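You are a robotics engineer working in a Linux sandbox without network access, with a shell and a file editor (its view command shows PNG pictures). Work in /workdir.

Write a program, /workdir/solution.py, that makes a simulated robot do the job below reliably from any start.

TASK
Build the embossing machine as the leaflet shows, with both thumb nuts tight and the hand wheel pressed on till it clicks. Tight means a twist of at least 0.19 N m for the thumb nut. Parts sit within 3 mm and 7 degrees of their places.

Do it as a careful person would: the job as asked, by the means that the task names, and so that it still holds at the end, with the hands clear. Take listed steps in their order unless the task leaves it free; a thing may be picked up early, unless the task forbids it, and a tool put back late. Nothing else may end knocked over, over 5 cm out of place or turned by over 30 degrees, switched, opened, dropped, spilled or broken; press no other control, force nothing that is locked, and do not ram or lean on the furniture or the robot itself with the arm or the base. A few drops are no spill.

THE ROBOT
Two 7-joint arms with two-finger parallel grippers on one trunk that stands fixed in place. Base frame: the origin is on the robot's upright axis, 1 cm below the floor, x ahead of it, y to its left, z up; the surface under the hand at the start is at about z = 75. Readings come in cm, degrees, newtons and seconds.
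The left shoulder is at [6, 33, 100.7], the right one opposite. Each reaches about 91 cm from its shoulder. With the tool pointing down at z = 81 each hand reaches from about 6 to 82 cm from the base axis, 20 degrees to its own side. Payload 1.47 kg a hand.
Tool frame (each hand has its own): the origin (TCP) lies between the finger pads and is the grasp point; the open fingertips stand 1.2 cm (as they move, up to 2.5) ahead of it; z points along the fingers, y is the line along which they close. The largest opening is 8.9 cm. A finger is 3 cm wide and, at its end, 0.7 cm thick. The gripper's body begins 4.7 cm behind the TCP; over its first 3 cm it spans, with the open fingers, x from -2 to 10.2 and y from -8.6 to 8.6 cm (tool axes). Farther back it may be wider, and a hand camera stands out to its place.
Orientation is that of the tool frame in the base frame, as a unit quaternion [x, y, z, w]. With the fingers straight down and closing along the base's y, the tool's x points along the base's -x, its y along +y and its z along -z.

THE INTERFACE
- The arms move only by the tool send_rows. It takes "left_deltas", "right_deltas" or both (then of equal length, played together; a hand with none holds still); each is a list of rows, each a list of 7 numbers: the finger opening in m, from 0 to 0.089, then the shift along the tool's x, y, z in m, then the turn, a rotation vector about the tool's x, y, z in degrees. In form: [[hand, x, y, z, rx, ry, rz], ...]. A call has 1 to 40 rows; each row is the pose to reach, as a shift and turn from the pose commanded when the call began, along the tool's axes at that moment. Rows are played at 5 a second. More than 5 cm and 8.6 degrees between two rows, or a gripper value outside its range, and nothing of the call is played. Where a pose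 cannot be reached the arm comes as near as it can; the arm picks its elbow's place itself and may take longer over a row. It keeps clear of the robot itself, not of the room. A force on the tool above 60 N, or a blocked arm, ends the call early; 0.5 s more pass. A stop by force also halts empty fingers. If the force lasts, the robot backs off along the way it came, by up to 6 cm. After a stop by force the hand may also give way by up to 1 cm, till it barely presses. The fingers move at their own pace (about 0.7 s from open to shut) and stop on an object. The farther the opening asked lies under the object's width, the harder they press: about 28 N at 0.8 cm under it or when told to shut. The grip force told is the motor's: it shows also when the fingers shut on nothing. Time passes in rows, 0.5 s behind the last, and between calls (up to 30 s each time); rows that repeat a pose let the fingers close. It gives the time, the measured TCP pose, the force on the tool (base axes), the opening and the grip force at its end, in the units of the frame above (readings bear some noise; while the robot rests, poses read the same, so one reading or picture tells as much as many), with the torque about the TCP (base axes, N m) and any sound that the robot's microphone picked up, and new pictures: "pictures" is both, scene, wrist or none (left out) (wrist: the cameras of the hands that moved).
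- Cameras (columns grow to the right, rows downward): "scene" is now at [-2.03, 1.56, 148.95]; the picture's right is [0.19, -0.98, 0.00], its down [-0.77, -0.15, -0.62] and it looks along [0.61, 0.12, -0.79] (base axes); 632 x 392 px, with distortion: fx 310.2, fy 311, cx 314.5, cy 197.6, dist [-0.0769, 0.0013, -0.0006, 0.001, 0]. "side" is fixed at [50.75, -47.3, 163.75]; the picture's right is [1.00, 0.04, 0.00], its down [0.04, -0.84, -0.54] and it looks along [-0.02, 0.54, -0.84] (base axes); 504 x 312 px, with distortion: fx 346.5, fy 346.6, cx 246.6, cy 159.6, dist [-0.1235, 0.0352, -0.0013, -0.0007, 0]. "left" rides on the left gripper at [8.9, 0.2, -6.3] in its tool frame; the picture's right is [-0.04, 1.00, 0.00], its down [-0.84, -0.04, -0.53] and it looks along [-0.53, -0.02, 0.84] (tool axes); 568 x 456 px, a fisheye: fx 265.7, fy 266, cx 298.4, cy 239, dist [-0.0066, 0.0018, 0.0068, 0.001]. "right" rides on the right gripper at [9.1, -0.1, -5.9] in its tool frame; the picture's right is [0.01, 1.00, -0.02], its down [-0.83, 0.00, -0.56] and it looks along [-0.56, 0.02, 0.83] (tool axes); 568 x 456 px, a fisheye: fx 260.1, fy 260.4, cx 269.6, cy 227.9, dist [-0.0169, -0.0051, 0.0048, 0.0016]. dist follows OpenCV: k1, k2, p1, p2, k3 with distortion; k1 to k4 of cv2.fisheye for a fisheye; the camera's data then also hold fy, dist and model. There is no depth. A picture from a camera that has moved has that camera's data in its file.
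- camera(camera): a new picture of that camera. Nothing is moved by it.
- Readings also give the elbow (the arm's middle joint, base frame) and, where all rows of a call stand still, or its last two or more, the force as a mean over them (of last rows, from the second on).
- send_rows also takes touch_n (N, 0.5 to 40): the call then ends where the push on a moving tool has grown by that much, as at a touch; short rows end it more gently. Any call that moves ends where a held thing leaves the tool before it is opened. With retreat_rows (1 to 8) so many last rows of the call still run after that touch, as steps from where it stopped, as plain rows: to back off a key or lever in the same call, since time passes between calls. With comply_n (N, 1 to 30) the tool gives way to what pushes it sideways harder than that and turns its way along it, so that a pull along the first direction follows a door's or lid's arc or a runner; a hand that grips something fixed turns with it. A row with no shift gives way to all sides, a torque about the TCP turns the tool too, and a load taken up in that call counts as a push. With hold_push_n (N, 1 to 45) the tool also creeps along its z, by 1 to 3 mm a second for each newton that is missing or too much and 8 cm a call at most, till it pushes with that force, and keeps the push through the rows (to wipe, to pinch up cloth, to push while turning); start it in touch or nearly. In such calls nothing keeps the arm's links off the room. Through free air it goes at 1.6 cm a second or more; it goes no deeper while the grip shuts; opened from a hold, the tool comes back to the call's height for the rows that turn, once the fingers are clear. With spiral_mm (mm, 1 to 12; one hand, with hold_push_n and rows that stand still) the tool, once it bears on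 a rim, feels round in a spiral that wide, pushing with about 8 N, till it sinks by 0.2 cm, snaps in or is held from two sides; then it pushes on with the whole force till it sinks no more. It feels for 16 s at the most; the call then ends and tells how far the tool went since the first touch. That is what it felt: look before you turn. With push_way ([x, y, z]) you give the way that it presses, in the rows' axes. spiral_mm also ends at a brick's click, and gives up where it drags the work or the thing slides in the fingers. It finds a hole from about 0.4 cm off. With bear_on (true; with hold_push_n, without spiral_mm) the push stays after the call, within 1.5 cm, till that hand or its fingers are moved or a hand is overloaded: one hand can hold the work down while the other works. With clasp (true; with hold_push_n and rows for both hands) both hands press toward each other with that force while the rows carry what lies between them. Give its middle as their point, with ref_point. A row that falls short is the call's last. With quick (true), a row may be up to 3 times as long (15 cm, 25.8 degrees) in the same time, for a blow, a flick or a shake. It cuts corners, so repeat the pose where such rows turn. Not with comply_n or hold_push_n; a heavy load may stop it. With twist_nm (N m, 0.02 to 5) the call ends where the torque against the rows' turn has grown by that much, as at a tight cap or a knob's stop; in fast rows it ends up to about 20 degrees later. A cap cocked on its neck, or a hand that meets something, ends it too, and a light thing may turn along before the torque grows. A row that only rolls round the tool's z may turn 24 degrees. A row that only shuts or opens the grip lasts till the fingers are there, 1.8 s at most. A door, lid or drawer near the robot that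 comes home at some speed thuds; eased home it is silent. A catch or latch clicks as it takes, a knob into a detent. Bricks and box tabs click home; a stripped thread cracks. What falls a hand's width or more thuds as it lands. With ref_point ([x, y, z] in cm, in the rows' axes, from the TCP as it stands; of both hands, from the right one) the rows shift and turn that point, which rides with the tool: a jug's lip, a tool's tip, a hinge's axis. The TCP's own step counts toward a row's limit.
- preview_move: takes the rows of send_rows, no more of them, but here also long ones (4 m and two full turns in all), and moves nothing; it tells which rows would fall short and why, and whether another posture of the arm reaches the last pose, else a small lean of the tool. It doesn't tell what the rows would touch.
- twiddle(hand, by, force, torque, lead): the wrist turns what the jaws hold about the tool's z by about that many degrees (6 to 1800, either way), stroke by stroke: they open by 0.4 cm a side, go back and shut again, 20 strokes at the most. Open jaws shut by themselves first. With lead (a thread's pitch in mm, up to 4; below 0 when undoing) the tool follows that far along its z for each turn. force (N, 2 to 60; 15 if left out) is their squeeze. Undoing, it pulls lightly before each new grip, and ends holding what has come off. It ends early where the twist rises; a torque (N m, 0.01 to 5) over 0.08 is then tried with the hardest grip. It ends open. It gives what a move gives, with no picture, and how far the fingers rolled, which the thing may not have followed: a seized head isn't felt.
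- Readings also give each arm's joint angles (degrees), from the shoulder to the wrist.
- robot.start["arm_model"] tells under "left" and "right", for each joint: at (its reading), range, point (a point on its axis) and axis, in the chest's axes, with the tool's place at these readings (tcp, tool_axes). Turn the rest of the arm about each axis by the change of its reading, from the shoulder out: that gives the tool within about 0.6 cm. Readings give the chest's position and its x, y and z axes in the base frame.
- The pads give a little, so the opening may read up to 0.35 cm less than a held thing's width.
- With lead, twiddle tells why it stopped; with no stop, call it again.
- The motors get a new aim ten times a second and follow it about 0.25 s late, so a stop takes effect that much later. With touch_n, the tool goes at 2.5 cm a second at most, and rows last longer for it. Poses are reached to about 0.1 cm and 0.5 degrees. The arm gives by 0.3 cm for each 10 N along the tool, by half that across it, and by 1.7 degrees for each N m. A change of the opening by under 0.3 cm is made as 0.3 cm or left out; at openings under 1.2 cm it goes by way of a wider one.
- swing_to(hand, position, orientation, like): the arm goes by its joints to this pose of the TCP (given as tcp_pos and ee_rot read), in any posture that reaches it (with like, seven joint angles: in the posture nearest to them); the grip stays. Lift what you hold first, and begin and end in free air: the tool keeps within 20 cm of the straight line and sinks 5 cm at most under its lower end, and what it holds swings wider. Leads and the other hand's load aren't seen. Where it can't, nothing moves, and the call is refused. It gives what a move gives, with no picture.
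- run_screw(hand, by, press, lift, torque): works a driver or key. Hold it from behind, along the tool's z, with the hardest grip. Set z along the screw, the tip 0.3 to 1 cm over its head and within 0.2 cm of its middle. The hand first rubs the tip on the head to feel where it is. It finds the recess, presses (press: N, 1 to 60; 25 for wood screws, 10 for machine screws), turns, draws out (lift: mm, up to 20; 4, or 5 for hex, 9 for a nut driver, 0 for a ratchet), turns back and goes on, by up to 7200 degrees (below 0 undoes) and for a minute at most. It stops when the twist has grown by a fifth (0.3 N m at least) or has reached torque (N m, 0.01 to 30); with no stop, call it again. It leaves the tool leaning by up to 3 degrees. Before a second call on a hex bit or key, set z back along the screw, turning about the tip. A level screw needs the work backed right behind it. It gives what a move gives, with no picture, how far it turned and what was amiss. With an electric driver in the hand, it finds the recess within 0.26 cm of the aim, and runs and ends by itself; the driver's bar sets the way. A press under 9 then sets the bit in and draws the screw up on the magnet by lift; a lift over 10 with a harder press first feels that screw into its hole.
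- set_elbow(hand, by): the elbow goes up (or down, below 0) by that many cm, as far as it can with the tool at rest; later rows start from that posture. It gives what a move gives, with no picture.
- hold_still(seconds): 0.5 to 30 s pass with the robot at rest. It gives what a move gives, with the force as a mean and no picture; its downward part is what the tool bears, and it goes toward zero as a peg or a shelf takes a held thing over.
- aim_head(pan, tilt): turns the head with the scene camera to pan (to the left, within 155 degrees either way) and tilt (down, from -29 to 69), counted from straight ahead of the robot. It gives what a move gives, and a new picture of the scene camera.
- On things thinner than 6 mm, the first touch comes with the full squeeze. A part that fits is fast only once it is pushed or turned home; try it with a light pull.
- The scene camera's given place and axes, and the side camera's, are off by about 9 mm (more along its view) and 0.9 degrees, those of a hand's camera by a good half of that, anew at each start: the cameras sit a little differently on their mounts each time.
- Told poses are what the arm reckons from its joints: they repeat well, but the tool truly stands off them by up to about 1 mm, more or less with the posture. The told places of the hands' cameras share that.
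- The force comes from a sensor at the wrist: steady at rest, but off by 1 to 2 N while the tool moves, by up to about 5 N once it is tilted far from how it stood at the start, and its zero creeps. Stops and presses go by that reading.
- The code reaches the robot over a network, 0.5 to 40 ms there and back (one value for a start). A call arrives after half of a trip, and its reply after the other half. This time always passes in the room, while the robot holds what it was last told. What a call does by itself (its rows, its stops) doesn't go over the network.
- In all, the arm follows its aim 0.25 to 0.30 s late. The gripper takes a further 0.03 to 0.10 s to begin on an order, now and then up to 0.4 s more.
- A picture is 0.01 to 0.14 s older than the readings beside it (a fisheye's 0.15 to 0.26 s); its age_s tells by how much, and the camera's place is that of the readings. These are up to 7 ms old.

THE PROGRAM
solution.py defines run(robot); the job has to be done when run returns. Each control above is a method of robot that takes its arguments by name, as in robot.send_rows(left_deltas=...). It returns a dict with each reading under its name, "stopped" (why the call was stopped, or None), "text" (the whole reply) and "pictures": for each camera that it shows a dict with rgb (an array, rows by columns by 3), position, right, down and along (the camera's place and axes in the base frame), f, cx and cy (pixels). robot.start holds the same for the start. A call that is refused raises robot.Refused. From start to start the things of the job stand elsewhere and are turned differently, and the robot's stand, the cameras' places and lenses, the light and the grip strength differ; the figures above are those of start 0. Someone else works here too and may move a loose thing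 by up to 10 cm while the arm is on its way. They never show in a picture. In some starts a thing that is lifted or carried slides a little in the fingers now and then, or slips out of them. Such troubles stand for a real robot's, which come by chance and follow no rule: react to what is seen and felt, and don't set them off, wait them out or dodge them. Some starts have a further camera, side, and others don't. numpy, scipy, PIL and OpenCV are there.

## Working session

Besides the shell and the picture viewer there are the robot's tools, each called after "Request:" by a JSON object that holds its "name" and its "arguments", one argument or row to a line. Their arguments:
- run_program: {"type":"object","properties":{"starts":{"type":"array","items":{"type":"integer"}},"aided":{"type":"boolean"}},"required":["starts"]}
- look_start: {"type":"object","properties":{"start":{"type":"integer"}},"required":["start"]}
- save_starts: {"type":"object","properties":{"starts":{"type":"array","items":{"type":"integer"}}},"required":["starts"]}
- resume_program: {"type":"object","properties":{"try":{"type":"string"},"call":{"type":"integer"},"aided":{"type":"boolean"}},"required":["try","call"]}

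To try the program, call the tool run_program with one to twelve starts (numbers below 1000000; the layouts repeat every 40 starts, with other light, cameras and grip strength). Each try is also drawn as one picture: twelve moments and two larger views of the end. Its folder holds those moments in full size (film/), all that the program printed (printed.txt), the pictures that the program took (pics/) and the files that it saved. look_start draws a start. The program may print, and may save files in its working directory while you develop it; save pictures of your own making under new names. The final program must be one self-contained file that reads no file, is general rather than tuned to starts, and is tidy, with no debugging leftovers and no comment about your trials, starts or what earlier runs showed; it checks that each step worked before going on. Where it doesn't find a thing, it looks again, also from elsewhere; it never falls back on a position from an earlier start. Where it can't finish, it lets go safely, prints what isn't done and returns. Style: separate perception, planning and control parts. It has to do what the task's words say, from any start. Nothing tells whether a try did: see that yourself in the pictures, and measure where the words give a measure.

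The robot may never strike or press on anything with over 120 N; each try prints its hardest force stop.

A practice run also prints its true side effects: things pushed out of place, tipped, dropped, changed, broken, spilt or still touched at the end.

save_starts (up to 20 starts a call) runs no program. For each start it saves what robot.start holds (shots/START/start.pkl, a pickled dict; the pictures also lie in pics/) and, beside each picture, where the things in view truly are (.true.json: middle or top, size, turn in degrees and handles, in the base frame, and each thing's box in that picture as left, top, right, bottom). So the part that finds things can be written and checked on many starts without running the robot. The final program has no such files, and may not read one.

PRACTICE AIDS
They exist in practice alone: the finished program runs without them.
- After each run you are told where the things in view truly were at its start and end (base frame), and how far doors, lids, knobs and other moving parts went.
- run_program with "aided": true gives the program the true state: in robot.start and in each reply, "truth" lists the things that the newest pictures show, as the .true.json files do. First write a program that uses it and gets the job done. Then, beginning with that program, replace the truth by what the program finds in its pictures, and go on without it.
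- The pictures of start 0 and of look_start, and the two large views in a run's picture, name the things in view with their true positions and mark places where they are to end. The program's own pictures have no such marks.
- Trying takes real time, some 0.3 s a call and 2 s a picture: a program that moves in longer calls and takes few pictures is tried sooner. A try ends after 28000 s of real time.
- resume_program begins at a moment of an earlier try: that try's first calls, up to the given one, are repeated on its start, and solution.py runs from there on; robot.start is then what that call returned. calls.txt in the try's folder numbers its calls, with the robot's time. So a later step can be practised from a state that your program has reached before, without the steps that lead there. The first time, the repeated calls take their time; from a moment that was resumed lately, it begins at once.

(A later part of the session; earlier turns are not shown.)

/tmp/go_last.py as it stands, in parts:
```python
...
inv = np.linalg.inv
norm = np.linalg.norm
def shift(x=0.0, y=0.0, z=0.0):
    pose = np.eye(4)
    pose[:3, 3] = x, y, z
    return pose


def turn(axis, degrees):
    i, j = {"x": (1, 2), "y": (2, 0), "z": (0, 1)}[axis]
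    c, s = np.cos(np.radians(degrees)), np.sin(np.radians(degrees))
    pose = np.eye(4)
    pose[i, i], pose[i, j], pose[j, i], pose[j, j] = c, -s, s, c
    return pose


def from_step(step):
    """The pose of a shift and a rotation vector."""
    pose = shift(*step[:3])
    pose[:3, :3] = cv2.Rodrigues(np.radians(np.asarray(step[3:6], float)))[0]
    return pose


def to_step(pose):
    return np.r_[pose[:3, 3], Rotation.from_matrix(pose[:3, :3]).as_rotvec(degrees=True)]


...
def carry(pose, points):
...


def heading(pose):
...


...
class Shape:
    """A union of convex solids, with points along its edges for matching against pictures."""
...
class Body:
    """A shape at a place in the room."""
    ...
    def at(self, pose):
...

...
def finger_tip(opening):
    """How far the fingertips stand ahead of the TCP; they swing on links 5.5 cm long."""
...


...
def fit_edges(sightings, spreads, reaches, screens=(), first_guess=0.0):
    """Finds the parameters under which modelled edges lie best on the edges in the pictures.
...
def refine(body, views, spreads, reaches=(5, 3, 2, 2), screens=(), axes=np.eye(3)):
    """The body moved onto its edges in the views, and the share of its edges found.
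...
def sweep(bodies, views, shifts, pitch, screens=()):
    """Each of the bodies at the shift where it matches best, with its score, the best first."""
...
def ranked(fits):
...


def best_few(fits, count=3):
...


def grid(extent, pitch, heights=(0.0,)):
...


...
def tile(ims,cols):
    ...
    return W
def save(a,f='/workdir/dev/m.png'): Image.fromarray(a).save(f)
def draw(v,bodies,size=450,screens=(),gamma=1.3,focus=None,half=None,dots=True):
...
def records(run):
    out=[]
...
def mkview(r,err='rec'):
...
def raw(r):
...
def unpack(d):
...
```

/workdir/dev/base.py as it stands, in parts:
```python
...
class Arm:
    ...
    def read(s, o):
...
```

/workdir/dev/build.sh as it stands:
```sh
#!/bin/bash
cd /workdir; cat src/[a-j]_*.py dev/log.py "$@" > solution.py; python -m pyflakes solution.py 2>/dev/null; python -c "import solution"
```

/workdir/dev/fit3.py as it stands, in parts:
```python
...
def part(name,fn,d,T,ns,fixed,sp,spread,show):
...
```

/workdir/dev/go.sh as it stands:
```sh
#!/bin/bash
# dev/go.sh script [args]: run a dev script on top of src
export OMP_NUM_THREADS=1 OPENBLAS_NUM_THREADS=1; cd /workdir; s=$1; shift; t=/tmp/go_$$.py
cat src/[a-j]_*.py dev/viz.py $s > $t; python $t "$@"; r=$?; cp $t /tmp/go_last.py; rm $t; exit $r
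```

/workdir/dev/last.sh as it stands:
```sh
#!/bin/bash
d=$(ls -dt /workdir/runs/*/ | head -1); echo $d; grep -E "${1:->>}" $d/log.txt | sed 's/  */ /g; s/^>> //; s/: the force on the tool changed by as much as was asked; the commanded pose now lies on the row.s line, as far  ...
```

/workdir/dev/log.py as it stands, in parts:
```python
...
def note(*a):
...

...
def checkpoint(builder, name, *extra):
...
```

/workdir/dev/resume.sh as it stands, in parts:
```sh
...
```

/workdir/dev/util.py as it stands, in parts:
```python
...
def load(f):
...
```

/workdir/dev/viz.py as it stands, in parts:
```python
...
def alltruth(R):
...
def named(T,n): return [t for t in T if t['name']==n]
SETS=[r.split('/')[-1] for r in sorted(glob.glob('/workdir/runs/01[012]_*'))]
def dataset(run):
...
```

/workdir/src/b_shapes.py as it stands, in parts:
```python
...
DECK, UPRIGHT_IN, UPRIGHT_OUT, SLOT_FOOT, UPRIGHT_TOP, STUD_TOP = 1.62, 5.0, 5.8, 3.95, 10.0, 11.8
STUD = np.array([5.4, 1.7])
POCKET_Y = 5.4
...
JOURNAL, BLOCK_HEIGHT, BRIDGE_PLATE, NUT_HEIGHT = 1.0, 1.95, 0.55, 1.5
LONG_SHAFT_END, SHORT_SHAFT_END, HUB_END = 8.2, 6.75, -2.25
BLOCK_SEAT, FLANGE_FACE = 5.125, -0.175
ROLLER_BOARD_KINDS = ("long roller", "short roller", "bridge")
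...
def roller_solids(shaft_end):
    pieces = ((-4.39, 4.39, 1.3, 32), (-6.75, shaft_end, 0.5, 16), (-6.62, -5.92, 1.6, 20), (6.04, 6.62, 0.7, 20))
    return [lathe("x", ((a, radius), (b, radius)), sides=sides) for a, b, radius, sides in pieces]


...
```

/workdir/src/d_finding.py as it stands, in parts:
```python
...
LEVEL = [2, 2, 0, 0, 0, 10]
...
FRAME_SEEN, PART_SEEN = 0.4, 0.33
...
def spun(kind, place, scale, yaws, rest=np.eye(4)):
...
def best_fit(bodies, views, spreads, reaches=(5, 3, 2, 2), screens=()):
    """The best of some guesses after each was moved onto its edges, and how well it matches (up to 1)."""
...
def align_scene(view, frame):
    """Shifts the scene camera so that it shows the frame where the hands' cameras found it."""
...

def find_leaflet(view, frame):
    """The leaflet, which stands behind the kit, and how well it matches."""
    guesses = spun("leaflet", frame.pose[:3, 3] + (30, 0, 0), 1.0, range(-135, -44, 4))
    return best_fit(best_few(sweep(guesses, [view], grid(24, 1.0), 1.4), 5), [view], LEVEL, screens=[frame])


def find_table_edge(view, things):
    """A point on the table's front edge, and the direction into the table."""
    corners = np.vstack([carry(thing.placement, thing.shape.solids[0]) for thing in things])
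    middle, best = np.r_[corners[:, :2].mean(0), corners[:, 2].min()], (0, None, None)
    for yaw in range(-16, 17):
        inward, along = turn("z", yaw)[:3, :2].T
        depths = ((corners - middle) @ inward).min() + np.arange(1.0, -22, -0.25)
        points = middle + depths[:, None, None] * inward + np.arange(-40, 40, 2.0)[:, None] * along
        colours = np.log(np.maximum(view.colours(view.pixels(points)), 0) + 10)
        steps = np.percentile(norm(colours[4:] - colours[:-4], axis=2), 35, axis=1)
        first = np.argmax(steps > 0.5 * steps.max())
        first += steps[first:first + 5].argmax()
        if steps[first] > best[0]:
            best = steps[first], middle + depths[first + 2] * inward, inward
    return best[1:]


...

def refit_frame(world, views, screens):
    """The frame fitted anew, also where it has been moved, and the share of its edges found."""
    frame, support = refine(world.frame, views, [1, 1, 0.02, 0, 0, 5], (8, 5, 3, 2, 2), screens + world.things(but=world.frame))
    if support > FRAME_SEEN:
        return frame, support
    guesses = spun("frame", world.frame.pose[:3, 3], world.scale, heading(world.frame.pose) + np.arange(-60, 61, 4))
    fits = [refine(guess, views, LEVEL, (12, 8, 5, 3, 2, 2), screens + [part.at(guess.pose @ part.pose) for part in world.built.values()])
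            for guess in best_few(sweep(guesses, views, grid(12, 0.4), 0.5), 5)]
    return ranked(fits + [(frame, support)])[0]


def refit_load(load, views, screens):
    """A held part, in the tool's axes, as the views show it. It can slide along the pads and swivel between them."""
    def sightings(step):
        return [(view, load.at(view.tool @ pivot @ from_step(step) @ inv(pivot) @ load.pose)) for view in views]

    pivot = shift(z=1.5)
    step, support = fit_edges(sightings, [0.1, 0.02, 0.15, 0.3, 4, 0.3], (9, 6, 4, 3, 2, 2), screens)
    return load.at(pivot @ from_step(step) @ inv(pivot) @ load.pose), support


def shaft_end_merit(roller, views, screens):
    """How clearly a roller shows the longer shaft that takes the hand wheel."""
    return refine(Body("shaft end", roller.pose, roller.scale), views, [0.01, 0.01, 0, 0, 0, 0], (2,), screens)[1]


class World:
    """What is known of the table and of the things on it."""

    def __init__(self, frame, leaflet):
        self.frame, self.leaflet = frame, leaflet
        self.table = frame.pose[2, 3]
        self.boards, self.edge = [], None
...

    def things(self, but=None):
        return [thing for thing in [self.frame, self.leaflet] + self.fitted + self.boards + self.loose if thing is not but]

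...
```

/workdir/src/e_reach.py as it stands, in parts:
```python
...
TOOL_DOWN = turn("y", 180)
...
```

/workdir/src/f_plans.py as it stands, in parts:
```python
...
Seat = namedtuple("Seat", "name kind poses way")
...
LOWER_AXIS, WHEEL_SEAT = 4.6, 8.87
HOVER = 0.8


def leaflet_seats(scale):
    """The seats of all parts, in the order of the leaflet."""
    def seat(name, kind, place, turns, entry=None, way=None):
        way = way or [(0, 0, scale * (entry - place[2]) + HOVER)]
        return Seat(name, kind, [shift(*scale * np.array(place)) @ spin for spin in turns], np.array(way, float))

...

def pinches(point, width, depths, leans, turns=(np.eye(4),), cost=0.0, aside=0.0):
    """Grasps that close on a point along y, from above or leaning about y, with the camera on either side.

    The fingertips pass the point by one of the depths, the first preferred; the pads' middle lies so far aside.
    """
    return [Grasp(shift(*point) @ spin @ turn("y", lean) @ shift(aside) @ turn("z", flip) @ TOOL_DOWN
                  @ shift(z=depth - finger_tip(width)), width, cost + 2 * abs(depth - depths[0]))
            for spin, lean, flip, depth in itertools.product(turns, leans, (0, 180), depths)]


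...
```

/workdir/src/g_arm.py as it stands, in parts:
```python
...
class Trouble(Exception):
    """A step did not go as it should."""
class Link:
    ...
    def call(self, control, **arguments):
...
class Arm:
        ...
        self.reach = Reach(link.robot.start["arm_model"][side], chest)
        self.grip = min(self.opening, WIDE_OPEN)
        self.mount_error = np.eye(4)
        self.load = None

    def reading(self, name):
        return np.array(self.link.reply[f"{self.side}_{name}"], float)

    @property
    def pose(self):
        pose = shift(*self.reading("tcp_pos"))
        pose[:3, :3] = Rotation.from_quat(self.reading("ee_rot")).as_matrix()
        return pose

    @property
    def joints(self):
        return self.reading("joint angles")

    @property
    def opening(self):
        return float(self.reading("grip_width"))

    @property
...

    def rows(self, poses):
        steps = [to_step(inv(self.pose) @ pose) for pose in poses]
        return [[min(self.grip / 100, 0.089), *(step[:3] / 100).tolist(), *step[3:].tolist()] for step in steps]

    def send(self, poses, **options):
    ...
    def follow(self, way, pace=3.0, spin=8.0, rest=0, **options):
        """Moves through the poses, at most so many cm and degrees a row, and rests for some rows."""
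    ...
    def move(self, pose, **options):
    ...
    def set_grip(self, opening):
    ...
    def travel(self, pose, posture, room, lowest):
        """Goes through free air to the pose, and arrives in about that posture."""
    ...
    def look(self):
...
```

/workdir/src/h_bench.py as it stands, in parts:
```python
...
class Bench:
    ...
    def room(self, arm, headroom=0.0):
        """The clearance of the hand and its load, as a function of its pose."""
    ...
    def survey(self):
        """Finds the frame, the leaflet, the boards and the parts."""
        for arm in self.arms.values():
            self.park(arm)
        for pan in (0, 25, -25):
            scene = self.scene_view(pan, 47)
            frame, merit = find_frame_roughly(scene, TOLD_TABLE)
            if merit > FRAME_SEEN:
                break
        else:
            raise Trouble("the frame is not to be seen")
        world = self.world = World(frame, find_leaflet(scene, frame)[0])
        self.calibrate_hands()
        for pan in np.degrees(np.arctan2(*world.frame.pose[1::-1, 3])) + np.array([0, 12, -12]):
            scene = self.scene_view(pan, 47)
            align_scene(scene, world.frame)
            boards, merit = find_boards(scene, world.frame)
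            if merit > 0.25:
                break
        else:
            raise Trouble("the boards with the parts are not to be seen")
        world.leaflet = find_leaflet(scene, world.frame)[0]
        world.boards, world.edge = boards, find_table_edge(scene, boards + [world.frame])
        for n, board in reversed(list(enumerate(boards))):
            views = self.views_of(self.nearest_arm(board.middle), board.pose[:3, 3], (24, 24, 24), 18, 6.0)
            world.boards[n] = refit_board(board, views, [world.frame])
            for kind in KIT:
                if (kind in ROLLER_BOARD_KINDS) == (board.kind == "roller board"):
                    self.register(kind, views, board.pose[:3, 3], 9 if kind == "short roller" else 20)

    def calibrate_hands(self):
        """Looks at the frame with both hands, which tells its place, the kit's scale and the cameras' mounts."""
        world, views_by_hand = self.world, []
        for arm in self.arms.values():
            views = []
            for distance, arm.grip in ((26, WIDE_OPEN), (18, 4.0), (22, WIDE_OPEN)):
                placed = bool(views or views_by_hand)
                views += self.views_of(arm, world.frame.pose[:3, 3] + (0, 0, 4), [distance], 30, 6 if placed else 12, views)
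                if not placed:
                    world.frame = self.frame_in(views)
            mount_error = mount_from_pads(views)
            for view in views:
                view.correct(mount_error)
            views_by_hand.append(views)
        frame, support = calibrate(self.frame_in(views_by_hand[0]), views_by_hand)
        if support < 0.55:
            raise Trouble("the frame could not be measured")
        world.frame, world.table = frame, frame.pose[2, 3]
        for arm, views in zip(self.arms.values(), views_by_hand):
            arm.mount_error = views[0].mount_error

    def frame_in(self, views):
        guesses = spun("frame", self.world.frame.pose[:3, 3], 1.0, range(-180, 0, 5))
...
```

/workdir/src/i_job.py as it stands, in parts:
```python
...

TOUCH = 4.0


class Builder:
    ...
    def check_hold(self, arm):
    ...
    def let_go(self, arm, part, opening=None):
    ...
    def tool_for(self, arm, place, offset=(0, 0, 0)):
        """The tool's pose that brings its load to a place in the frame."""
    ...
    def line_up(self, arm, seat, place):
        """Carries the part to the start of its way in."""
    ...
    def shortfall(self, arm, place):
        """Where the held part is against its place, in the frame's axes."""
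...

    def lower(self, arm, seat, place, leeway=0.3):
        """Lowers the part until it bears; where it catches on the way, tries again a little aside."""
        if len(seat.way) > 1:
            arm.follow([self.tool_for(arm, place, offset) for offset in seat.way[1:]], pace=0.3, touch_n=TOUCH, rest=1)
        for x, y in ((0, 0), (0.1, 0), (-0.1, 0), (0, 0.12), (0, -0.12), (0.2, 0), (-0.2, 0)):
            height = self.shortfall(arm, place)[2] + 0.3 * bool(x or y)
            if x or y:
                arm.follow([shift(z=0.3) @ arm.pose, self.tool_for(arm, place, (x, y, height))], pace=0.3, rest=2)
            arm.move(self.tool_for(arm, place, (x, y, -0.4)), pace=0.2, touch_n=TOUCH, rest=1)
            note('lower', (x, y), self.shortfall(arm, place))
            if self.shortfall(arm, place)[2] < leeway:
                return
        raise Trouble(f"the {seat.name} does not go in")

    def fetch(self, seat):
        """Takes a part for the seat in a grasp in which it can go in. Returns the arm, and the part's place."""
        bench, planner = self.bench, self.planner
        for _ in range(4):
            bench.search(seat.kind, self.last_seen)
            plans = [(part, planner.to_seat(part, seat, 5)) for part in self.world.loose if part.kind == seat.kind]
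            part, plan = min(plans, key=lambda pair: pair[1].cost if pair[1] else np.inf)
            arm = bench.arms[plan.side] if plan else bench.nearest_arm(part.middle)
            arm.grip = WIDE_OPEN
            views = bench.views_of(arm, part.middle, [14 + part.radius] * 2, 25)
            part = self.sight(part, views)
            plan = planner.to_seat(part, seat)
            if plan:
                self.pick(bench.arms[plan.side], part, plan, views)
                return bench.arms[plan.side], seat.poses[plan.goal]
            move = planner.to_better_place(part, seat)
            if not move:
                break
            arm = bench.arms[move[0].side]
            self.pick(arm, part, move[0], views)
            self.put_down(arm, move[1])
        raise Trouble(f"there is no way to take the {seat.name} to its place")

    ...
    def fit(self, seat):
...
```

```bash
cd /workdir && cat > /tmp/e.py <<'E'
def go(B, side, place):
    bench = B.bench; arm = bench.arms[side]; w = B.world; s = w.scale
    def tr(*names): arm.look(); note([(t['centre'], t['yaw'], t['tilt']) for t in _TRUTH[0] if t['name'] in names and t['centre'][2] > 77.5])
    def st(s): note(s, B.shortfall(arm, place), arm.force @ w.frame.pose[:3, :3], arm.reading('ft_torque'), arm.opening, arm.link.reply['stopped'], {k: v for k, v in arm.link.reply.items() if 'sound' in k or 'heard' in k})
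    for k in range(14):
        P = arm.pose; arm.send([P @ turn('z', 3)] + [P @ turn('z', 6)] * 2); m = [arm.reading('ft_torque')[2]]
        for _ in range(2): bench.link.call('hold_still', seconds=.5); m.append(arm.reading('ft_torque')[2])
        note(6 * k + 6, np.array(m))
        if k % 3 == 2: tr('thumb nut', 'embosser frame')
        if np.median(m) > .6: break
    tr('thumb nut', 'embosser frame'); part = arm.held; B.let_go(arm, part); w.built[B.seats[7].name] = part.at(place)
    B.fit(B.seats[9])
    seat = B.seats[11]; arm, place = B.fetch(seat); B.line_up(arm, seat, place); tr('hand wheel', 'long roller'); note('hold', to_step(inv(w.frame.pose) @ arm.pose @ TOOL_DOWN))
    other = bench.other(arm); other.grip = .6
    brace = lambda x: w.frame.pose @ shift(-6.62 * s + x, 0, 4.5 * s) @ turn('y', -22) @ shift(-1.62) @ TOOL_DOWN @ shift(z=.15 - finger_tip(.6))
    bench.parked.discard(other); bench.travel(other, [brace(-1.5), brace(0)]); other.move(brace(.6), pace=.1, touch_n=3); note('brace', to_step(inv(brace(0)) @ other.pose), other.force)
    checkpoint(B, 'braced', arm.side, place)
    arm.move(B.tool_for(arm, place, (-.5, 0, 0)), pace=.1, touch_n=4); st('touch'); tr('hand wheel', 'long roller')
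    for k in range(14):
        arm.move(shift(*-.2 * w.frame.pose[:3, 0]) @ arm.pose, pace=.1, rest=2); st('push')
        if k % 3 == 2: tr('hand wheel', 'long roller')
        if norm(arm.force) > 44: break
    tr('hand wheel', 'long roller')
E
dev/resume.sh 015_start2 345 /tmp/e.py; sed -n '343,347p' runs/015_start2/calls.txt
```

```text
343 750.1 s send_rows
344 751.2 s send_rows
345 751.2 s camera
346 752.6 s send_rows
347 753.9 s send_rows
```

Request:
{"name": "resume_program", "arguments": {
  "try": "015_start2",
  "call": 345,
  "aided": true
}}

```text
start 2: the program crashed; ended at 861 s after 83 calls; force stops 0; side effects: emb table0 is still touched; picture: runs/016_start2/film.png
truly, at the start (base frame, cm): long roller middle [54.4, 11.5, 77.1], turned 165.0 degrees; short roller middle [61.0, 10.5, 77.1], turned 165.0 degrees; top bridge middle [68.3, 1.4, 76.6], turned 74.0 degrees; bearing block middle [49.3, -32.6, 76.0], turned -147.0 degrees; bearing block middle [42.5, -33.0, 76.0], turned -79.0 degrees; bearing block middle [52.1, -50.3, 76.0], turned -118.0 degrees; bearing block middle [47.6, -51.1, 76.0], turned -87.0 degrees; feed platform middle [57.3, -37.4, 77.0], turned -90.0 degrees; feed platform middle [58.7, -49.3, 77.0], turned 82.0 degrees; thumb nut middle [53.0, -45.8, 75.7], turned 130.0 degrees; thumb nut middle [44.9, -48.6, 75.7], turned -13.0 degrees; hand wheel middle [48.1, -37.2, 78.3], turned 86.0 degrees; embosser frame middle [56.6, -12.8, 80.3], turned -122.0 degrees; fittings board middle [51.2, -43.0, 77.0], turned -94.0 degrees; roller board middle [61.8, 10.0, 75.5], turned -105.0 degrees; embosser leaflet middle [85.8, -16.0, 87.6], turned -109.0 degrees
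truly, at the end (base frame, cm): long roller middle [52.4, -10.5, 79.0], turned 101.0 degrees; short roller middle [53.1, -10.3, 82.0], turned 101.0 degrees; top bridge middle [52.8, -10.5, 85.8], turned -169.0 degrees; feed platform middle [61.1, -15.9, 78.7], turned 58.0 degrees; feed platform middle [58.7, -49.3, 77.0], turned 82.0 degrees; thumb nut middle [57.8, -7.7, 85.9], turned -130.0 degrees; thumb nut middle [44.8, -48.6, 75.7], turned -17.0 degrees; hand wheel middle [48.1, -37.2, 78.3], turned 86.0 degrees; embosser frame middle [52.8, -10.4, 80.3], turned -169.0 degrees; embosser leaflet middle [85.8, -16.0, 87.6], turned -109.0 degrees; roller board middle [61.8, 10.0, 75.5], turned -105.0 degrees; fittings board middle [51.2, -43.0, 77.0], turned -94.0 degrees
Traceback (most recent call last):
  File "solution.py", line 1796, in run
    go(Builder(bench), *d['extra'])
    ~~^^^^^^^^^^^^^^^^^^^^^^^^^^^^^
  File "solution.py", line 1809, in go
    B.fit(B.seats[9])
    ~~~~~^^^^^^^^^^^^
  File "solution.py", line 1705, in fit
    self.lower(arm, seat, place)
    ~~~~~~~~~~^^^^^^^^^^^^^^^^^^
  File "solution.py", line 1662, in lower
    raise Trouble(f"the {seat.name} does not go in")
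<run_path>.Trouble: the rear feed platform does not go in
```

```bash
cd /workdir && dev/last.sh '>>|click|crack' 220; grep '>>' runs/012_start17/log.txt | sed 's/  */ /g' | grep -vE '^>> frame' | cut -c4-150
```

```text
/workdir/runs/016_start2/
6 [0.17 0.07 0.15]
12 [0.19 0.07 0.18]
18 [0.2 0.15 0.14]
[([57.8, -7.6, 85.9], -67.0, 0), ([56.4, -13.2, 80.3], -122.0, 0)]
24 [0.19 0.21 0.23]
30 [0.28 0.19 0.22]
36 [0.15 0.29 0.25]
[([57.8, -7.6, 85.9], -85.0, 0), ([55.6, -12.9, 80.3], -130.0, 0)]
42 [0.46 0.21 0.34]
48 [0.16 0.3 0.17]
54 [ 0.13 0.19 -0.02]
[([57.8, -7.6, 85.9], -102.0, 0), ([54.4, -12.2, 80.3], -144.0, 0)]
60 [0.1 0.16 0.14]
66 [0.2 0.28 0.23]
72 [0.27 0.03 0.09]
[([57.8, -7.6, 85.9], -119.0, 0), ([53.3, -11.1, 80.3], -160.0, 0)]
78 [0.37 0.17 0.32]
84 [0.11 0.11 0.3 ]
[([57.8, -7.7, 85.9], -130.0, 0), ([52.8, -10.4, 80.3], -169.0, 0)]
sight platform 0.65 0.65 [-0.07 -0.02 -0.06 -0.32 0.65 0.21] true-est [-0.02 -0.04 0.07] yaw 0.2 tilt 0
sight platform 0.7 0.74 [ 0. -0.01 0. -0. -0. 0. ] true-est [-0.01 -0.05 0.07] yaw 0.1 tilt 0
frame 0.2 [ 7.67 3. 0. 0. 0. -47.43] true-est [-8.14 -7.48 -0.04] yaw -0.2 tilt 0
load 0.79 [ 0.01 0. -0.06 0.33 -0.15 0.13] true-est [0.09 0.02 0.06] yaw 0.1 tilt 1
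frame 0.25 [ 7.63 2.9 0. 0. 0. -47.49] true-est [-8.11 -7.39 -0.04] yaw -0.1 tilt 0
load 0.0 [-0. 0. -0. -0. 0. 0.] true-est [0.05 0.04 0.1 ] yaw -0.4 tilt 0
===== rear feed platform hover call 414 cpu 4
lower (0, 0) [-0.02 0.04 0.55]
lower (0.1, 0) [ 0.09 -0.02 0.54]
lower (-0.1, 0) [-0.15 -0.03 0.54]
lower (0, 0.12) [-0.04 0.15 0.54]
lower (0, -0.12) [ 0.08 -0.13 0.54]
lower (0.2, 0) [0.11 0.01 0.55]
lower (-0.2, 0) [-0.18 0.01 0.53]
===== surveyed call 39 cpu 28
===== long roller call 51 cpu 29
sight long roller 0.49 0.59 [ 0.15 0.12 -0. -0.01 -0.01 -0.49] true-est [-0.15 -0.03 -0.11] yaw 1.0 tilt 90
sight long roller 0.44 0.43 [-0.13 -0.04 0.07 -4.36 1.32 0.54] true-est [ 0.02 -0.06 -0.15] yaw 0.5 tilt 90
load 0.57 [ 0.07 0.01 -0.13 -0.01 -0.67 0.26] true-est [-0.02 -0.02 -0.01] yaw 2.1 tilt 90
load 0.57 [ 0.01 -0. -0.01 -0. 0.18 -0.14] true-est [-0.09 -0.05 -0.02] yaw -3.8 tilt 91
===== long roller hover call 71 cpu 30
lower (0, 0) [0.04 0.03 7.15]
lower (0.1, 0) [0.17 0.04 7.18]
lower (-0.1, 0) [-0.14 -0.02 5.74]
lower (0, 0.12) [0.08 0.09 0.29]
check 0.59 0.71 [-0.16 0.04 0.01 0.3 0.24 0.01] true-est [-0.19 0.11 0.03] yaw 0.3 tilt 90
===== lower bearing block at the gear end call 81 cpu 31
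sight block 0.6 0.64 [-0.03 -0.05 0. 0. 0. 0.74] true-est [-0.01 -0.05 0.1 ] yaw 1.0 tilt 0
sight block 0.58 0.68 [-0. 0.02 0. 0. 0. -0.54] true-est [-0. -0.03 0.1 ] yaw 1.5 tilt 0
load 0.6 [ 0.03 -0. -0. -0.02 -0.14 0. ] true-est [0.05 0.04 0.12] yaw 1.3 tilt 0
load 0.75 [-0.05 0.01 0.07 -0.03 3.04 0.07] true-est [0.06 0.04 0.08] yaw 1.3 tilt 0
load 0.7 [ 0.02 0. -0.03 -0.01 0.91 0.04] true-est [0.14 0.01 0.11] yaw 1.1 tilt 3
===== lower bearing block at the gear end hover call 100 cpu 32
lower (0, 0) [-0. 0.08 -0.03]
check 0.68 0.7 [-0.11 -0.08 -0.06 0.21 -2.14 -0.71] true-est [ 0.17 0.12 -0.03] yaw 0.1 tilt 0
===== lower bearing block at the wheel end call 104 cpu 32
sight block 0.51 0.73 [-0.04 -0.14 0. 0. 0. -0.57] true-est [-0.01 -0.15 0.1 ] yaw 1.5 tilt 0
sight block 0.44 0.66 [-0.04 0.15 0. 0. 0. 2.24] true-est [-0.03 -0. 0.1 ] yaw -0.7 tilt 0
load 0.72 [ 0.13 -0. 0.03 -0. -2.74 -0.01] true-est [-0.06 0. 0.12] yaw -0.8 tilt 0
load 0.77 [ 0.05 -0.01 0.01 0.01 -0.31 -0.06] true-est [-0.06 -0.06 0.12] yaw -0.8 tilt 3
===== lower bearing block at the wheel end hover call 122 cpu 33
lower (0, 0) [-0.11 -0.01 -0.09]
check 0.73 0.49 [-0.1 -0. 0. -0.32 -0.22 0.08] true-est [-0.2 -0.08 -0.03] yaw -0.8 tilt 0
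===== short roller call 126 cpu 34
sight short roller 0.58 0.63 [ 0.06 0.07 0.17 2.06 -2.38 1.33] true-est [-0.27 0.01 -0.15] yaw 0.2 tilt 90
sight short roller 0.52 0.47 [-0. 0.01 -0. -0. -0.02 -0.28] true-est [-0.27 -0. -0.15] yaw 0.4 tilt 90
load 0.58 [-0.1 0.02 -0.1 -0.01 -0.03 -0.34] true-est [-0.13 0.01 -0.02] yaw -3.2 tilt 90
load 0.55 [ 0.02 -0.01 -0.01 -0. -0.17 0.07] true-est [-0.17 0.03 -0.01] yaw -2.7 tilt 90
===== short roller hover call 142 cpu 35
lower (0, 0) [-0.2 -0.03 3.22]
lower (0.1, 0) [0.1 0.01 2.59]
lower (-0.1, 0) [ 0.03 0.03 -0.08]
check 0.63 0.63 [ 0.05 0. 0.06 0.31 -0.24 0.02] true-est [-0.36 0.05 -0.08] yaw 0.2 tilt 90
===== upper bearing block at the gear end call 150 cpu 35
sight block 0.61 0.73 [-0.08 -0.03 0. 0. 0. 0.05] true-est [ 0.02 -0.01 0.1 ] yaw 1.4 tilt 0
sight block 0.62 0.7 [0. 0. 0. 0. 0. 0.03] true-est [ 0.03 -0.01 0.1 ] yaw 1.4 tilt 0
load 0.42 [-0.09 -0. -0.16 -0.02 2.11 0.01] true-est [-0.11 -0.03 0.16] yaw 0.2 tilt 0
load 0.37 [-0.02 -0. -0.04 -0.02 0.43 -0.01] true-est [-0.17 -0.02 0.27] yaw 0.3 tilt 2
===== upper bearing block at the gear end hover call 168 cpu 36
lower (0, 0) [ 0.01 -0.02 1.96]
lower (0.1, 0) [ 0.15 0.05 -0.28]
check 0.67 0.71 [-0.07 -0.05 -0.06 -0.59 2.2 0.33] true-est [-0. 0.09 -0.02] yaw -0.0 tilt 0
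===== upper bearing block at the wheel end call 174 cpu 37
sight block 0.63 0.61 [-0.02 -0.02 0. -0. -0.01 -0.24] true-est [-0. 0. 0.09] yaw -0.3 tilt 0
sight block 0.6 0.66 [-0.02 -0.01 0. -0.02 -0.04 -1.27] true-est [ 0. -0.02 0.09] yaw 1.0 tilt 0
sight block 0.58 0.54 [0.01 0.09 0. 0. 0. 0.36] true-est [-0.05 0.07 0.14] yaw -0.4 tilt 0
sight block 0.52 0.47 [-0. -0.02 0. 0. 0. 0.41] true-est [-0.07 0.06 0.14] yaw -0.8 tilt 0
load 0.51 [ 0.11 -0.02 0.15 -0.06 -2.85 -0.12] true-est [0.04 0.04 0.02] yaw -0.2 tilt 0
load 0.59 [-0.13 -0.01 -0.19 -0.03 4.89 -0.04] true-est [0.04 0.05 0.17] yaw -0.8 tilt 3
load 0.6 [-0.02 -0. -0.01 0.02 0.61 -0.02] true-est [0.08 0.06 0.15] yaw -0.8 tilt 2
===== upper bearing block at the wheel end hover call 207 cpu 39
lower (0, 0) [-0.04 0. -0.15]
check 0.67 0.61 [ 0. 0.07 -0.01 2.5 1.61 1.16] true-est [0.07 0.02 0.01] yaw -1.0 tilt 0
===== top bridge call 211 cpu 39
===== top bridge call 301 cpu 95
===== thumb nut at the gear end call 391 cpu 151
sight nut 0.67 0.8 [-0.01 -0.06 0. 0. 0. 0.2 ] true-est [0. 0.02 0.14] yaw -16.4 tilt 0
sight nut 0.69 0.7 [ 0.01 -0.01 0. 0. 0. 0.04] true-est [0. 0.01 0.14] yaw -16.4 tilt 0
load 0.65 [-0.02 -0. -0.03 -0. -0.03 -0. ] true-est [0.02 0.01 0.15] yaw -17.8 tilt 0
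load 0.64 [-0.01 -0.01 0.01 -0. 0.19 0. ] true-est [0.02 0.08 0.19] yaw -17.8 tilt 0
===== thumb nut at the gear end hover call 408 cpu 153
```

```bash
cd /workdir && cat > dev/ov.py <<'E'
# dev/go.sh dev/ov.py run idx [cols size]: logged views with the state known at the next view drawn in
R=records(sys.argv[1]); idx=eval(sys.argv[2]); cols=int(sys.argv[3]) if len(sys.argv)>3 else 3; size=int(sys.argv[4]) if len(sys.argv)>4 else 560; ims=[]
for i in idx:
    v=mkview(R[i]); st=R[i]['state']; bs=[]
    if st:
        w=unpack(st); bs=w.things()
        if v.tool is not None and st['arms'][v.tag]['load']: l=Body(*st['arms'][v.tag]['load']); bs=[l.at(v.tool@l.pose)]+bs
    im=np.ascontiguousarray(draw(v,bs,size,focus='all',dots=len(sys.argv)<6)[size//10:-size//10]); cv2.putText(im,str(i),(5,20),0,.7,(0,255,0),2); ims.append(im)
save(tile(ims,cols))
E
grep -nE 'camera|=====' runs/012_start17/log.txt | sed -n '8,32p' | awk '{print $1,$4,$(NF-1),$3}' | tr '\n' ';'; cat > /tmp/a.py <<'E'
R=records('012_start17'); w=unpack(R[-1]['state']); print(w.leaflet.pose[:3,3],heading(w.leaflet.pose),[b.pose[:3,3] for b in w.boards])
ims=[]
for run,ix in (('012_start2',(18,19)),('012_start17',(20,21))):
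    R=records(run)
    for i in ix: ims.append(cv2.resize(raw(R[i])[40:330,60:500],None,fx=2,fy=2,interpolation=cv2.INTER_CUBIC))
save(tile(ims,2))
E
dev/go.sh /tmp/a.py
```

```text
29:#29 right 9 camera;31:#31 right 10 camera;34:#34 left 11 camera;37:#37 left 12 camera;39:#39 left 13 camera;40:>> call cpu surveyed;44:#43 right 14 camera;52:#51 right 15 camera;53:>> roller cpu long;57:#55 left 16 camera;60:#58 left 17 camera;65:#62 left 18 camera;72:#68 left 19 camera;76:#70 left 20 camera;80:>> roller cpu long;94:#81 left 21 camera;96:>> bearing cpu lower;100:#85 right 22 camera;102:#87 right 23 camera;105:#89 right 24 camera;112:#95 right 25 camera;116:#97 right 26 camera;120:#99 right 27 camera;124:>> bearing cpu lower;129:#104 right 28 camera;[88.047 13.369 74.706] -109.26069264114837 [array([74.776, 15.312, 74.706]), array([ 62.995, -36.238,  74.706])]
```

View /workdir/dev/m.png

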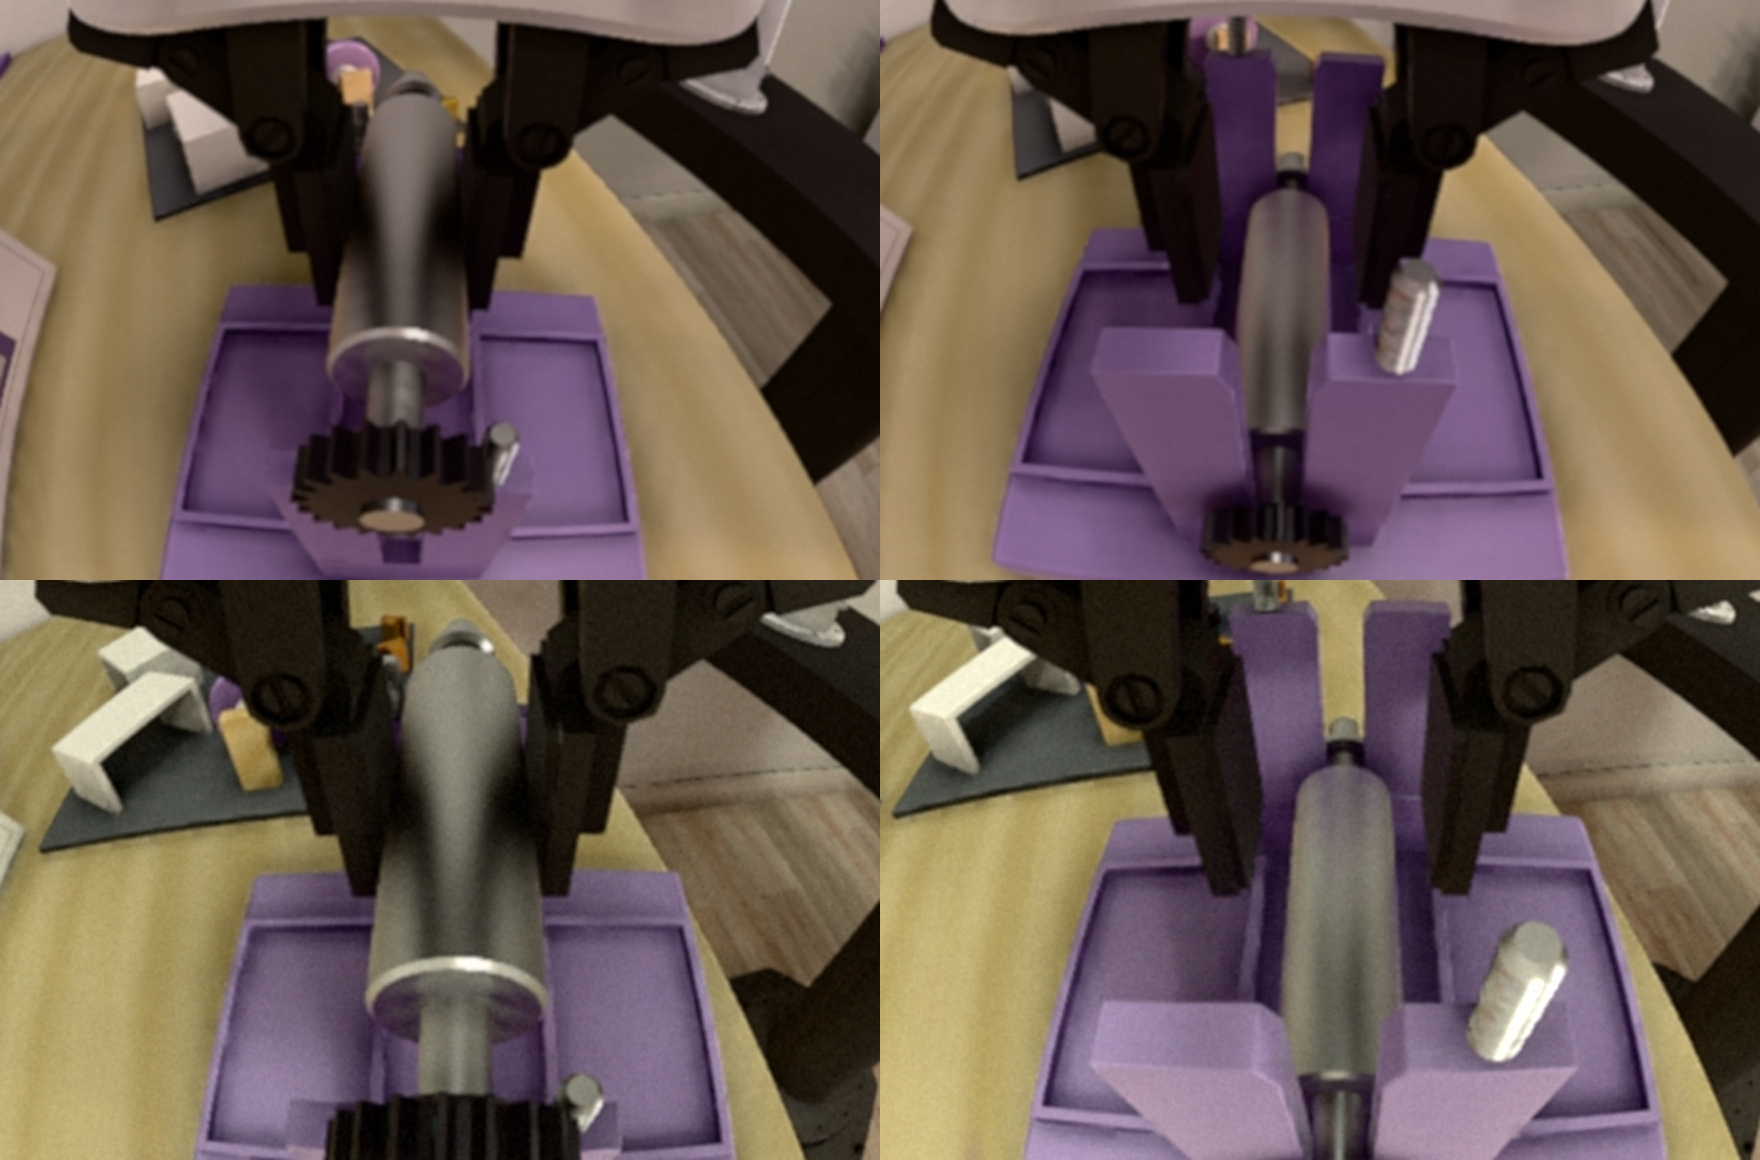

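```bash
cd /workdir && cat > dev/ed.py <<'E'
def ed(p,*pairs):
    p='/workdir/src/'+p; s=open(p).read()
    for a,b in zip(pairs[::2],pairs[1::2]):
        if isinstance(a,tuple):
            i=s.index(a[0]); j=s.index(a[1],i) if a[1] else len(s); s=s[:i]+b+s[j:]
        else:
            assert s.count(a)==1,(s.count(a),a); s=s.replace(a,b)
    open(p,'w').write(s)
E
PYTHONPATH=dev python - <<'E'
from ed import ed
ed('d_finding.py',('def find_leaflet','def find_table_edge'),'''def find_leaflet(views, frame):
    """The leaflet, which stands behind the kit, and how well it matches."""
    guesses = spun("leaflet", frame.pose[:3, 3] + (30, 0, 0), 1.0, range(-135, -44, 3))
    return best_fit(best_few(sweep(guesses, views, grid(24, 0.8), 1.4), 6), views, LEVEL, (9, 5, 3, 2), [frame])


''',('def refit_frame','def shaft_end_merit'),'''def refit_frame(world, views, screens):
    """The frame fitted anew, also where it has been moved, and the share of its edges found."""
    def fitted_from(pose):
        parts = [part.at(pose @ part.pose) for part in world.built.values()]
        return refine(world.frame.at(pose), views, [1, 1, 0.02, 0, 0, 5], (8, 5, 3, 2, 2), screens + parts + world.loose)

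    fits = [fitted_from(world.frame.pose)]
    if fits[0][1] < FRAME_SEEN:
        machine = world.machine
        guesses = [machine.at(machine.pose @ turn("z", yaw)) for yaw in range(-60, 61, 4)]
        for guess in best_few(sweep(guesses, views, grid(12, 0.4), 0.5), 6):
            fits.append(fitted_from(refine(guess, views, LEVEL, (14, 10, 7, 5, 3), screens)[0].pose))
    return ranked(fits)[0]


def refit_load(load, views, screens):
    """A held part, in the tool's axes, as the views show it, and the share of its edges found.

    It is taken to have slid along the pads, or swivelled between them, only where that matches clearly better.
    """
    def slid(step):
        return shift(z=1.5) @ from_step(step) @ shift(z=-1.5) @ load.pose

    fits = []
    for slide, swivel, reaches, doubt in ((0.02, 0.1, (3, 2, 2), 0.0), (0.12, 0.1, (9, 6, 4, 2, 2), 0.05), (0.2, 6, (12, 9, 6, 4, 3, 2, 2), 0.15)):
        step, support = fit_edges(lambda step: [(view, load.at(view.tool @ slid(step))) for view in views],
                                  [slide, 0.02, slide, 0.1, swivel, 0.1], reaches, screens)
        fits.append(((load.at(slid(step)), support), support - doubt * (1.0 if load.radius < 3 else 0.3)))
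    return best_few(fits)[0]


''','''    def things(self, but=None):''','''    @property
    def machine(self):
        """The frame and the parts in it as one body."""
        solids = [carry(part.placement, solid) / self.scale for part in self.built.values() for solid in part.shape.solids]
        return Body("machine", self.frame.pose, self.scale, Shape(self.frame.shape.solids + solids, 0.4))

    def things(self, but=None):''')
ed('h_bench.py','''        world = self.world = World(frame, find_leaflet(scene, frame)[0])
        self.calibrate_hands()
''','''        # Until the leaflet is found, the hands keep off the room behind the frame.
        world = self.world = World(frame, Body("leaflet", shift(23) @ shift(*frame.pose[:3, 3]) @ turn("z", -90)))
        frame_views = self.calibrate_hands()
''','find_leaflet(scene, world.frame)[0]','find_leaflet([scene] + frame_views, world.frame)[0]','''            arm.mount_error = views[0].mount_error
''','''            arm.mount_error = views[0].mount_error
        return sum(views_by_hand, [])
''')
ed('b_shapes.py','(-6.62, -5.92, 1.6, 20)','(-GEAR_FACE, -5.92, 1.5, 20)','BLOCK_SEAT, FLANGE_FACE = 5.125, -0.175','BLOCK_SEAT, FLANGE_FACE, GEAR_FACE = 5.125, -0.175, 6.62')
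ed('f_plans.py',('    def seat(name','def pinches'),'''    def seat(name, kind, place, turns, *way):
        return Seat(name, kind, [shift(*scale * np.array(place)) @ spin for spin in turns], scale * np.array(way))

    def spins(axis, angles):
        return [turn(axis, angle) for angle in angles]

    # A roller's gear and a block's flange go down beside the upright, and only then up against it.
    seats, ends = [], (("gear", -1), ("wheel", 1))
    for kind, level, axis in (("long roller", "lower", LOWER_AXIS), ("short roller", "upper", LOWER_AXIS + JOURNAL + BLOCK_HEIGHT)):
        top = UPRIGHT_TOP - axis
        seats.append(seat(kind, kind, (0, 0, axis), spins("x", range(-60, 61, 15)),
                          (-0.35, 0, top + 2.2), (-0.35, 0, top + 0.85), (0.05, 0, top + 0.8)))
        seats += [seat(f"{level} bearing block at the {end} end", "block", (a * BLOCK_SEAT, 0, axis + JOURNAL / 2), spins("z", [90 - 90 * a]),
                       (-a * 0.2, 0, top + 0.3), (-a * 0.2, 0, top - 1.25), (a * 0.08, 0, top - 1.3)) for end, a in ends]
    seats.append(seat("top bridge", "bridge", (0, 0, UPRIGHT_TOP), spins("z", (0, 180)), (0, 0, 2.6)))
    seats += [seat(f"thumb nut at the {end} end", "nut", (*a * STUD, UPRIGHT_TOP + BRIDGE_PLATE),
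                   spins("z", range(0, 360, 36)), (0, 0, 2.0)) for end, a in ends]
    seats += [seat(f"{which} feed platform", "platform", (0, a * POCKET_Y, DECK), spins("z", (0, 180)),
                   (0, a * 1.2, 1.8), (0, 0, 1.2)) for which, a in (("rear", 1), ("front", -1))]
    return seats + [seat("hand wheel", "wheel", (WHEEL_SEAT, 0, LOWER_AXIS), [np.eye(4)], (2.4, 0, 0))]


''','HOVER = 0.8\n','')
ed('i_job.py',('    def lower(self','    def fetch(self'),'''    def lower(self, arm, seat, place):
        """Lowers the part until it bears; where it catches on the way, tries again a little aside."""
        way = np.vstack([seat.way, (0, 0, -0.5)])
        height, leeway = way[0, 2], self.world.scale * (1.0 if seat.kind == "nut" else 0.33)
        for x, y in ((0, 0), (0.1, 0), (-0.1, 0), (0, 0.12), (0, -0.12), (0.2, 0), (-0.2, 0), (0, 0.24), (0, -0.24)):
            if x or y:
                arm.move(shift(z=0.4) @ arm.pose, pace=0.3, rest=1)
                height = self.shortfall(arm, place)[2]
            here = [np.interp(-height, -way[:, 2], column) for column in way.T]
            offsets = np.vstack([here, way[way[:, 2] < height]]) + (x, y, 0)
            arm.move(self.tool_for(arm, place, offsets[0]), pace=0.2, rest=2)
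            arm.follow([self.tool_for(arm, place, offset) for offset in offsets[1:]], pace=0.18, touch_n=PUSH, rest=1)
            note('lower', (x, y), self.shortfall(arm, place))
            if self.shortfall(arm, place)[2] < leeway:
                return
        raise Trouble(f"the {seat.name} does not go in")

    # ----- the thumb nuts

    def regrip(self, arm, place):
        """Lets go of the nut, winds the wrist back above it, and grips it again."""
        start, width = arm.pose, arm.load_width
        bridge_top = (self.world.frame.pose @ place)[2, 3]
        rise = max(0.0, bridge_top + 0.75 + finger_tip(width) - start[2, 3])
        most = int(arm.roll_left(-1) // 36)
        steps = max((most, most - 1), key=lambda steps: min(0.15, self.planner.room(
            shift(z=rise) @ start @ turn("z", -36 * steps), width + 0.6, self.world.fitted)))
        above = [shift(z=1.8) @ start @ turn("z", angle) for angle in np.linspace(0, -36 * steps, 4)]
        arm.set_grip(width + 0.6)
        arm.follow(above[:1], pace=0.9)
        arm.follow(above[1:], spin=22, rest=1)
        arm.move(shift(z=rise - 1.8) @ above[-1], pace=0.4, touch_n=TOUCH, rest=2)
        arm.set_grip(width - 0.9)
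        arm.load = arm.load.at(shift(z=arm.pose[2, 3] - start[2, 3]) @ arm.load.pose)
        self.check_hold(arm)

    def run_down(self, arm, place):
        """Turns the nut down its stud, stroke by stroke, until it bears on the bridge."""
        for _ in range(16):
            if arm.roll_left(1) < 60:
                self.regrip(arm, place)
            way = [arm.pose @ turn("z", angle) for angle in np.linspace(0, min(arm.roll_left(1), 300), 4)[1:]]
            stopped = arm.follow(way, spin=18, rest=1, hold_push_n=3.0, twist_nm=SNUG)["stopped"]
            note('stroke', self.shortfall(arm, place), arm.joints[[2, 6]], arm.opening, stopped)
            if stopped and self.shortfall(arm, place)[2] < 0.3:
                return
        raise Trouble("the thumb nut does not run down its stud")

    def tighten(self, arm, place):
        """Turns the nut tight, pressing down on it so that the frame does not turn along."""
        for press in (15.0,):
            self.regrip(arm, place)
            arm.move(shift(z=-0.8) @ arm.pose, pace=0.08, touch_n=press)
            for _ in range(16):
                arm.move(arm.pose @ turn("z", 7.9), spin=4, rest=1)
                twist = arm.twist(4)
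                note('tighten', twist, self.shortfall(arm, place), arm.force, arm.opening)
                if _ % 3 == 0: arm.look(); note([(t['centre'], t['yaw']) for t in _TRUTH[0] if t['name'] in ('thumb nut', 'embosser frame') and t['centre'][2] > 79])
                if np.mean(twist) > TIGHT:
                    return

''','TOUCH = 4.0\n','TOUCH, PUSH = 4.0, 6.0\nSNUG, TIGHT = 0.12, 0.6\n')
ed('g_arm.py','''    def rows(self, poses):''','''    def roll_left(self, sense):
        """How far the wrist can still roll about the tool's z, forward (1) or back (-1)."""
        return self.reach.limits[6, 1] - 18 - sense * self.reach.roll_sense * self.joints[6]

    def twist(self, count):
        """Some readings of the torque against a forward roll."""
        readings = [self.reading("ft_torque")]
        while len(readings) < count:
            self.link.call("hold_still", seconds=0.5)
            readings.append(self.reading("ft_torque"))
        return -np.array(readings) @ self.pose[:3, 2]

    def rows(self, poses):''')
E
python - <<'E'
s=open('/tmp/e.py').read()
i=s.index("    for k in range(14):"); j=s.index("    tr('thumb nut', 'embosser frame'); part")
s=s[:i]+"    B.lower(arm, B.seats[7], place); B.run_down(arm, place); B.tighten(arm, place)\n"+s[j:]
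open('/tmp/e.py','w').write(s)
E
cat > /tmp/a.py <<'E'
for run in SETS+['012_start17']:
    if run in('012_start2',): continue
    if run[2]=='2': R=records(run); st=R[-1]['state']; V=[mkview(r,st['arms'][r['tag']]['mount_error']) for r in R[1:7]]+[mkview(R[7])]; F=Body(*R[8]['state']['frame']); T=alltruth(R); vs=V[::-1]
    else: V,T,F=dataset(run); vs=V[2:6]+V[9:12]
    align_scene(vs[0],F); t0=time.time(); l,m=find_leaflet(vs,F); t=named(T,'embosser leaflet')[0]
    print(run[9:],(l.pose[:2,3]-t['centre'][:2]).round(1),round(heading(l.pose)-t['yaw']),round(m,2),round(time.time()-t0),end=' | ')
R=records('016_start2'); 
for r in R[-2:]:
    w=unpack(r['state']); v=mkview(r); l=Body(*r['state']['arms']['right']['load']); t0=time.time(); f,s=refit_frame(w,[v],[l.at(v.tool@l.pose)]); print(f.pose[:2,3],heading(f.pose),s,time.time()-t0, refit_load(l,[v],[])[1])
E
sed -i 's/01\[012\]_/01[01]_/' dev/viz.py; dev/go.sh /tmp/a.py; dev/resume.sh 012_start2 269 /tmp/e.py
```

```text
1 [ 0.8 -0.1] -1 0.71 3 | 15 [0.7 0.2] 1 0.67 2 | 0 [0.2 0.1] 0 0.64 2 | 10 [ 1.1 -0.2] 3 0.62 2 | 11 [0.1 0. ] 0 0.62 2 | 12 [ 0.4 -0. ] 0 0.51 2 | 13 [ 0.2 -0.3] 0 0.6 3 | 14 [0.4 0.2] 0 0.68 2 | 17 [ 0.1 -0.2] 0 0.79 3 | 2 [ 0.4 -0.1] 0 0.57 2 | 3 [ 0.5 -0.1] 0 0.62 3 | 4 [ 0.6 -0.2] 2 0.63 2 | 5 [ 0.4 -0. ] 0 0.64 2 | 7 [ 0.6 -0.2] 0 0.78 2 | 17 [ 0.2 -0.3] 0 0.54 2 | [ 54.988 -22.783] -171.2656799337736 0.16440716456678808 1.3956618309020996 0.6819556815815824
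[ 55.244 -23.522] -169.74269204360357 0.18627577241676957 1.3544206619262695 0.5623983760763492
```

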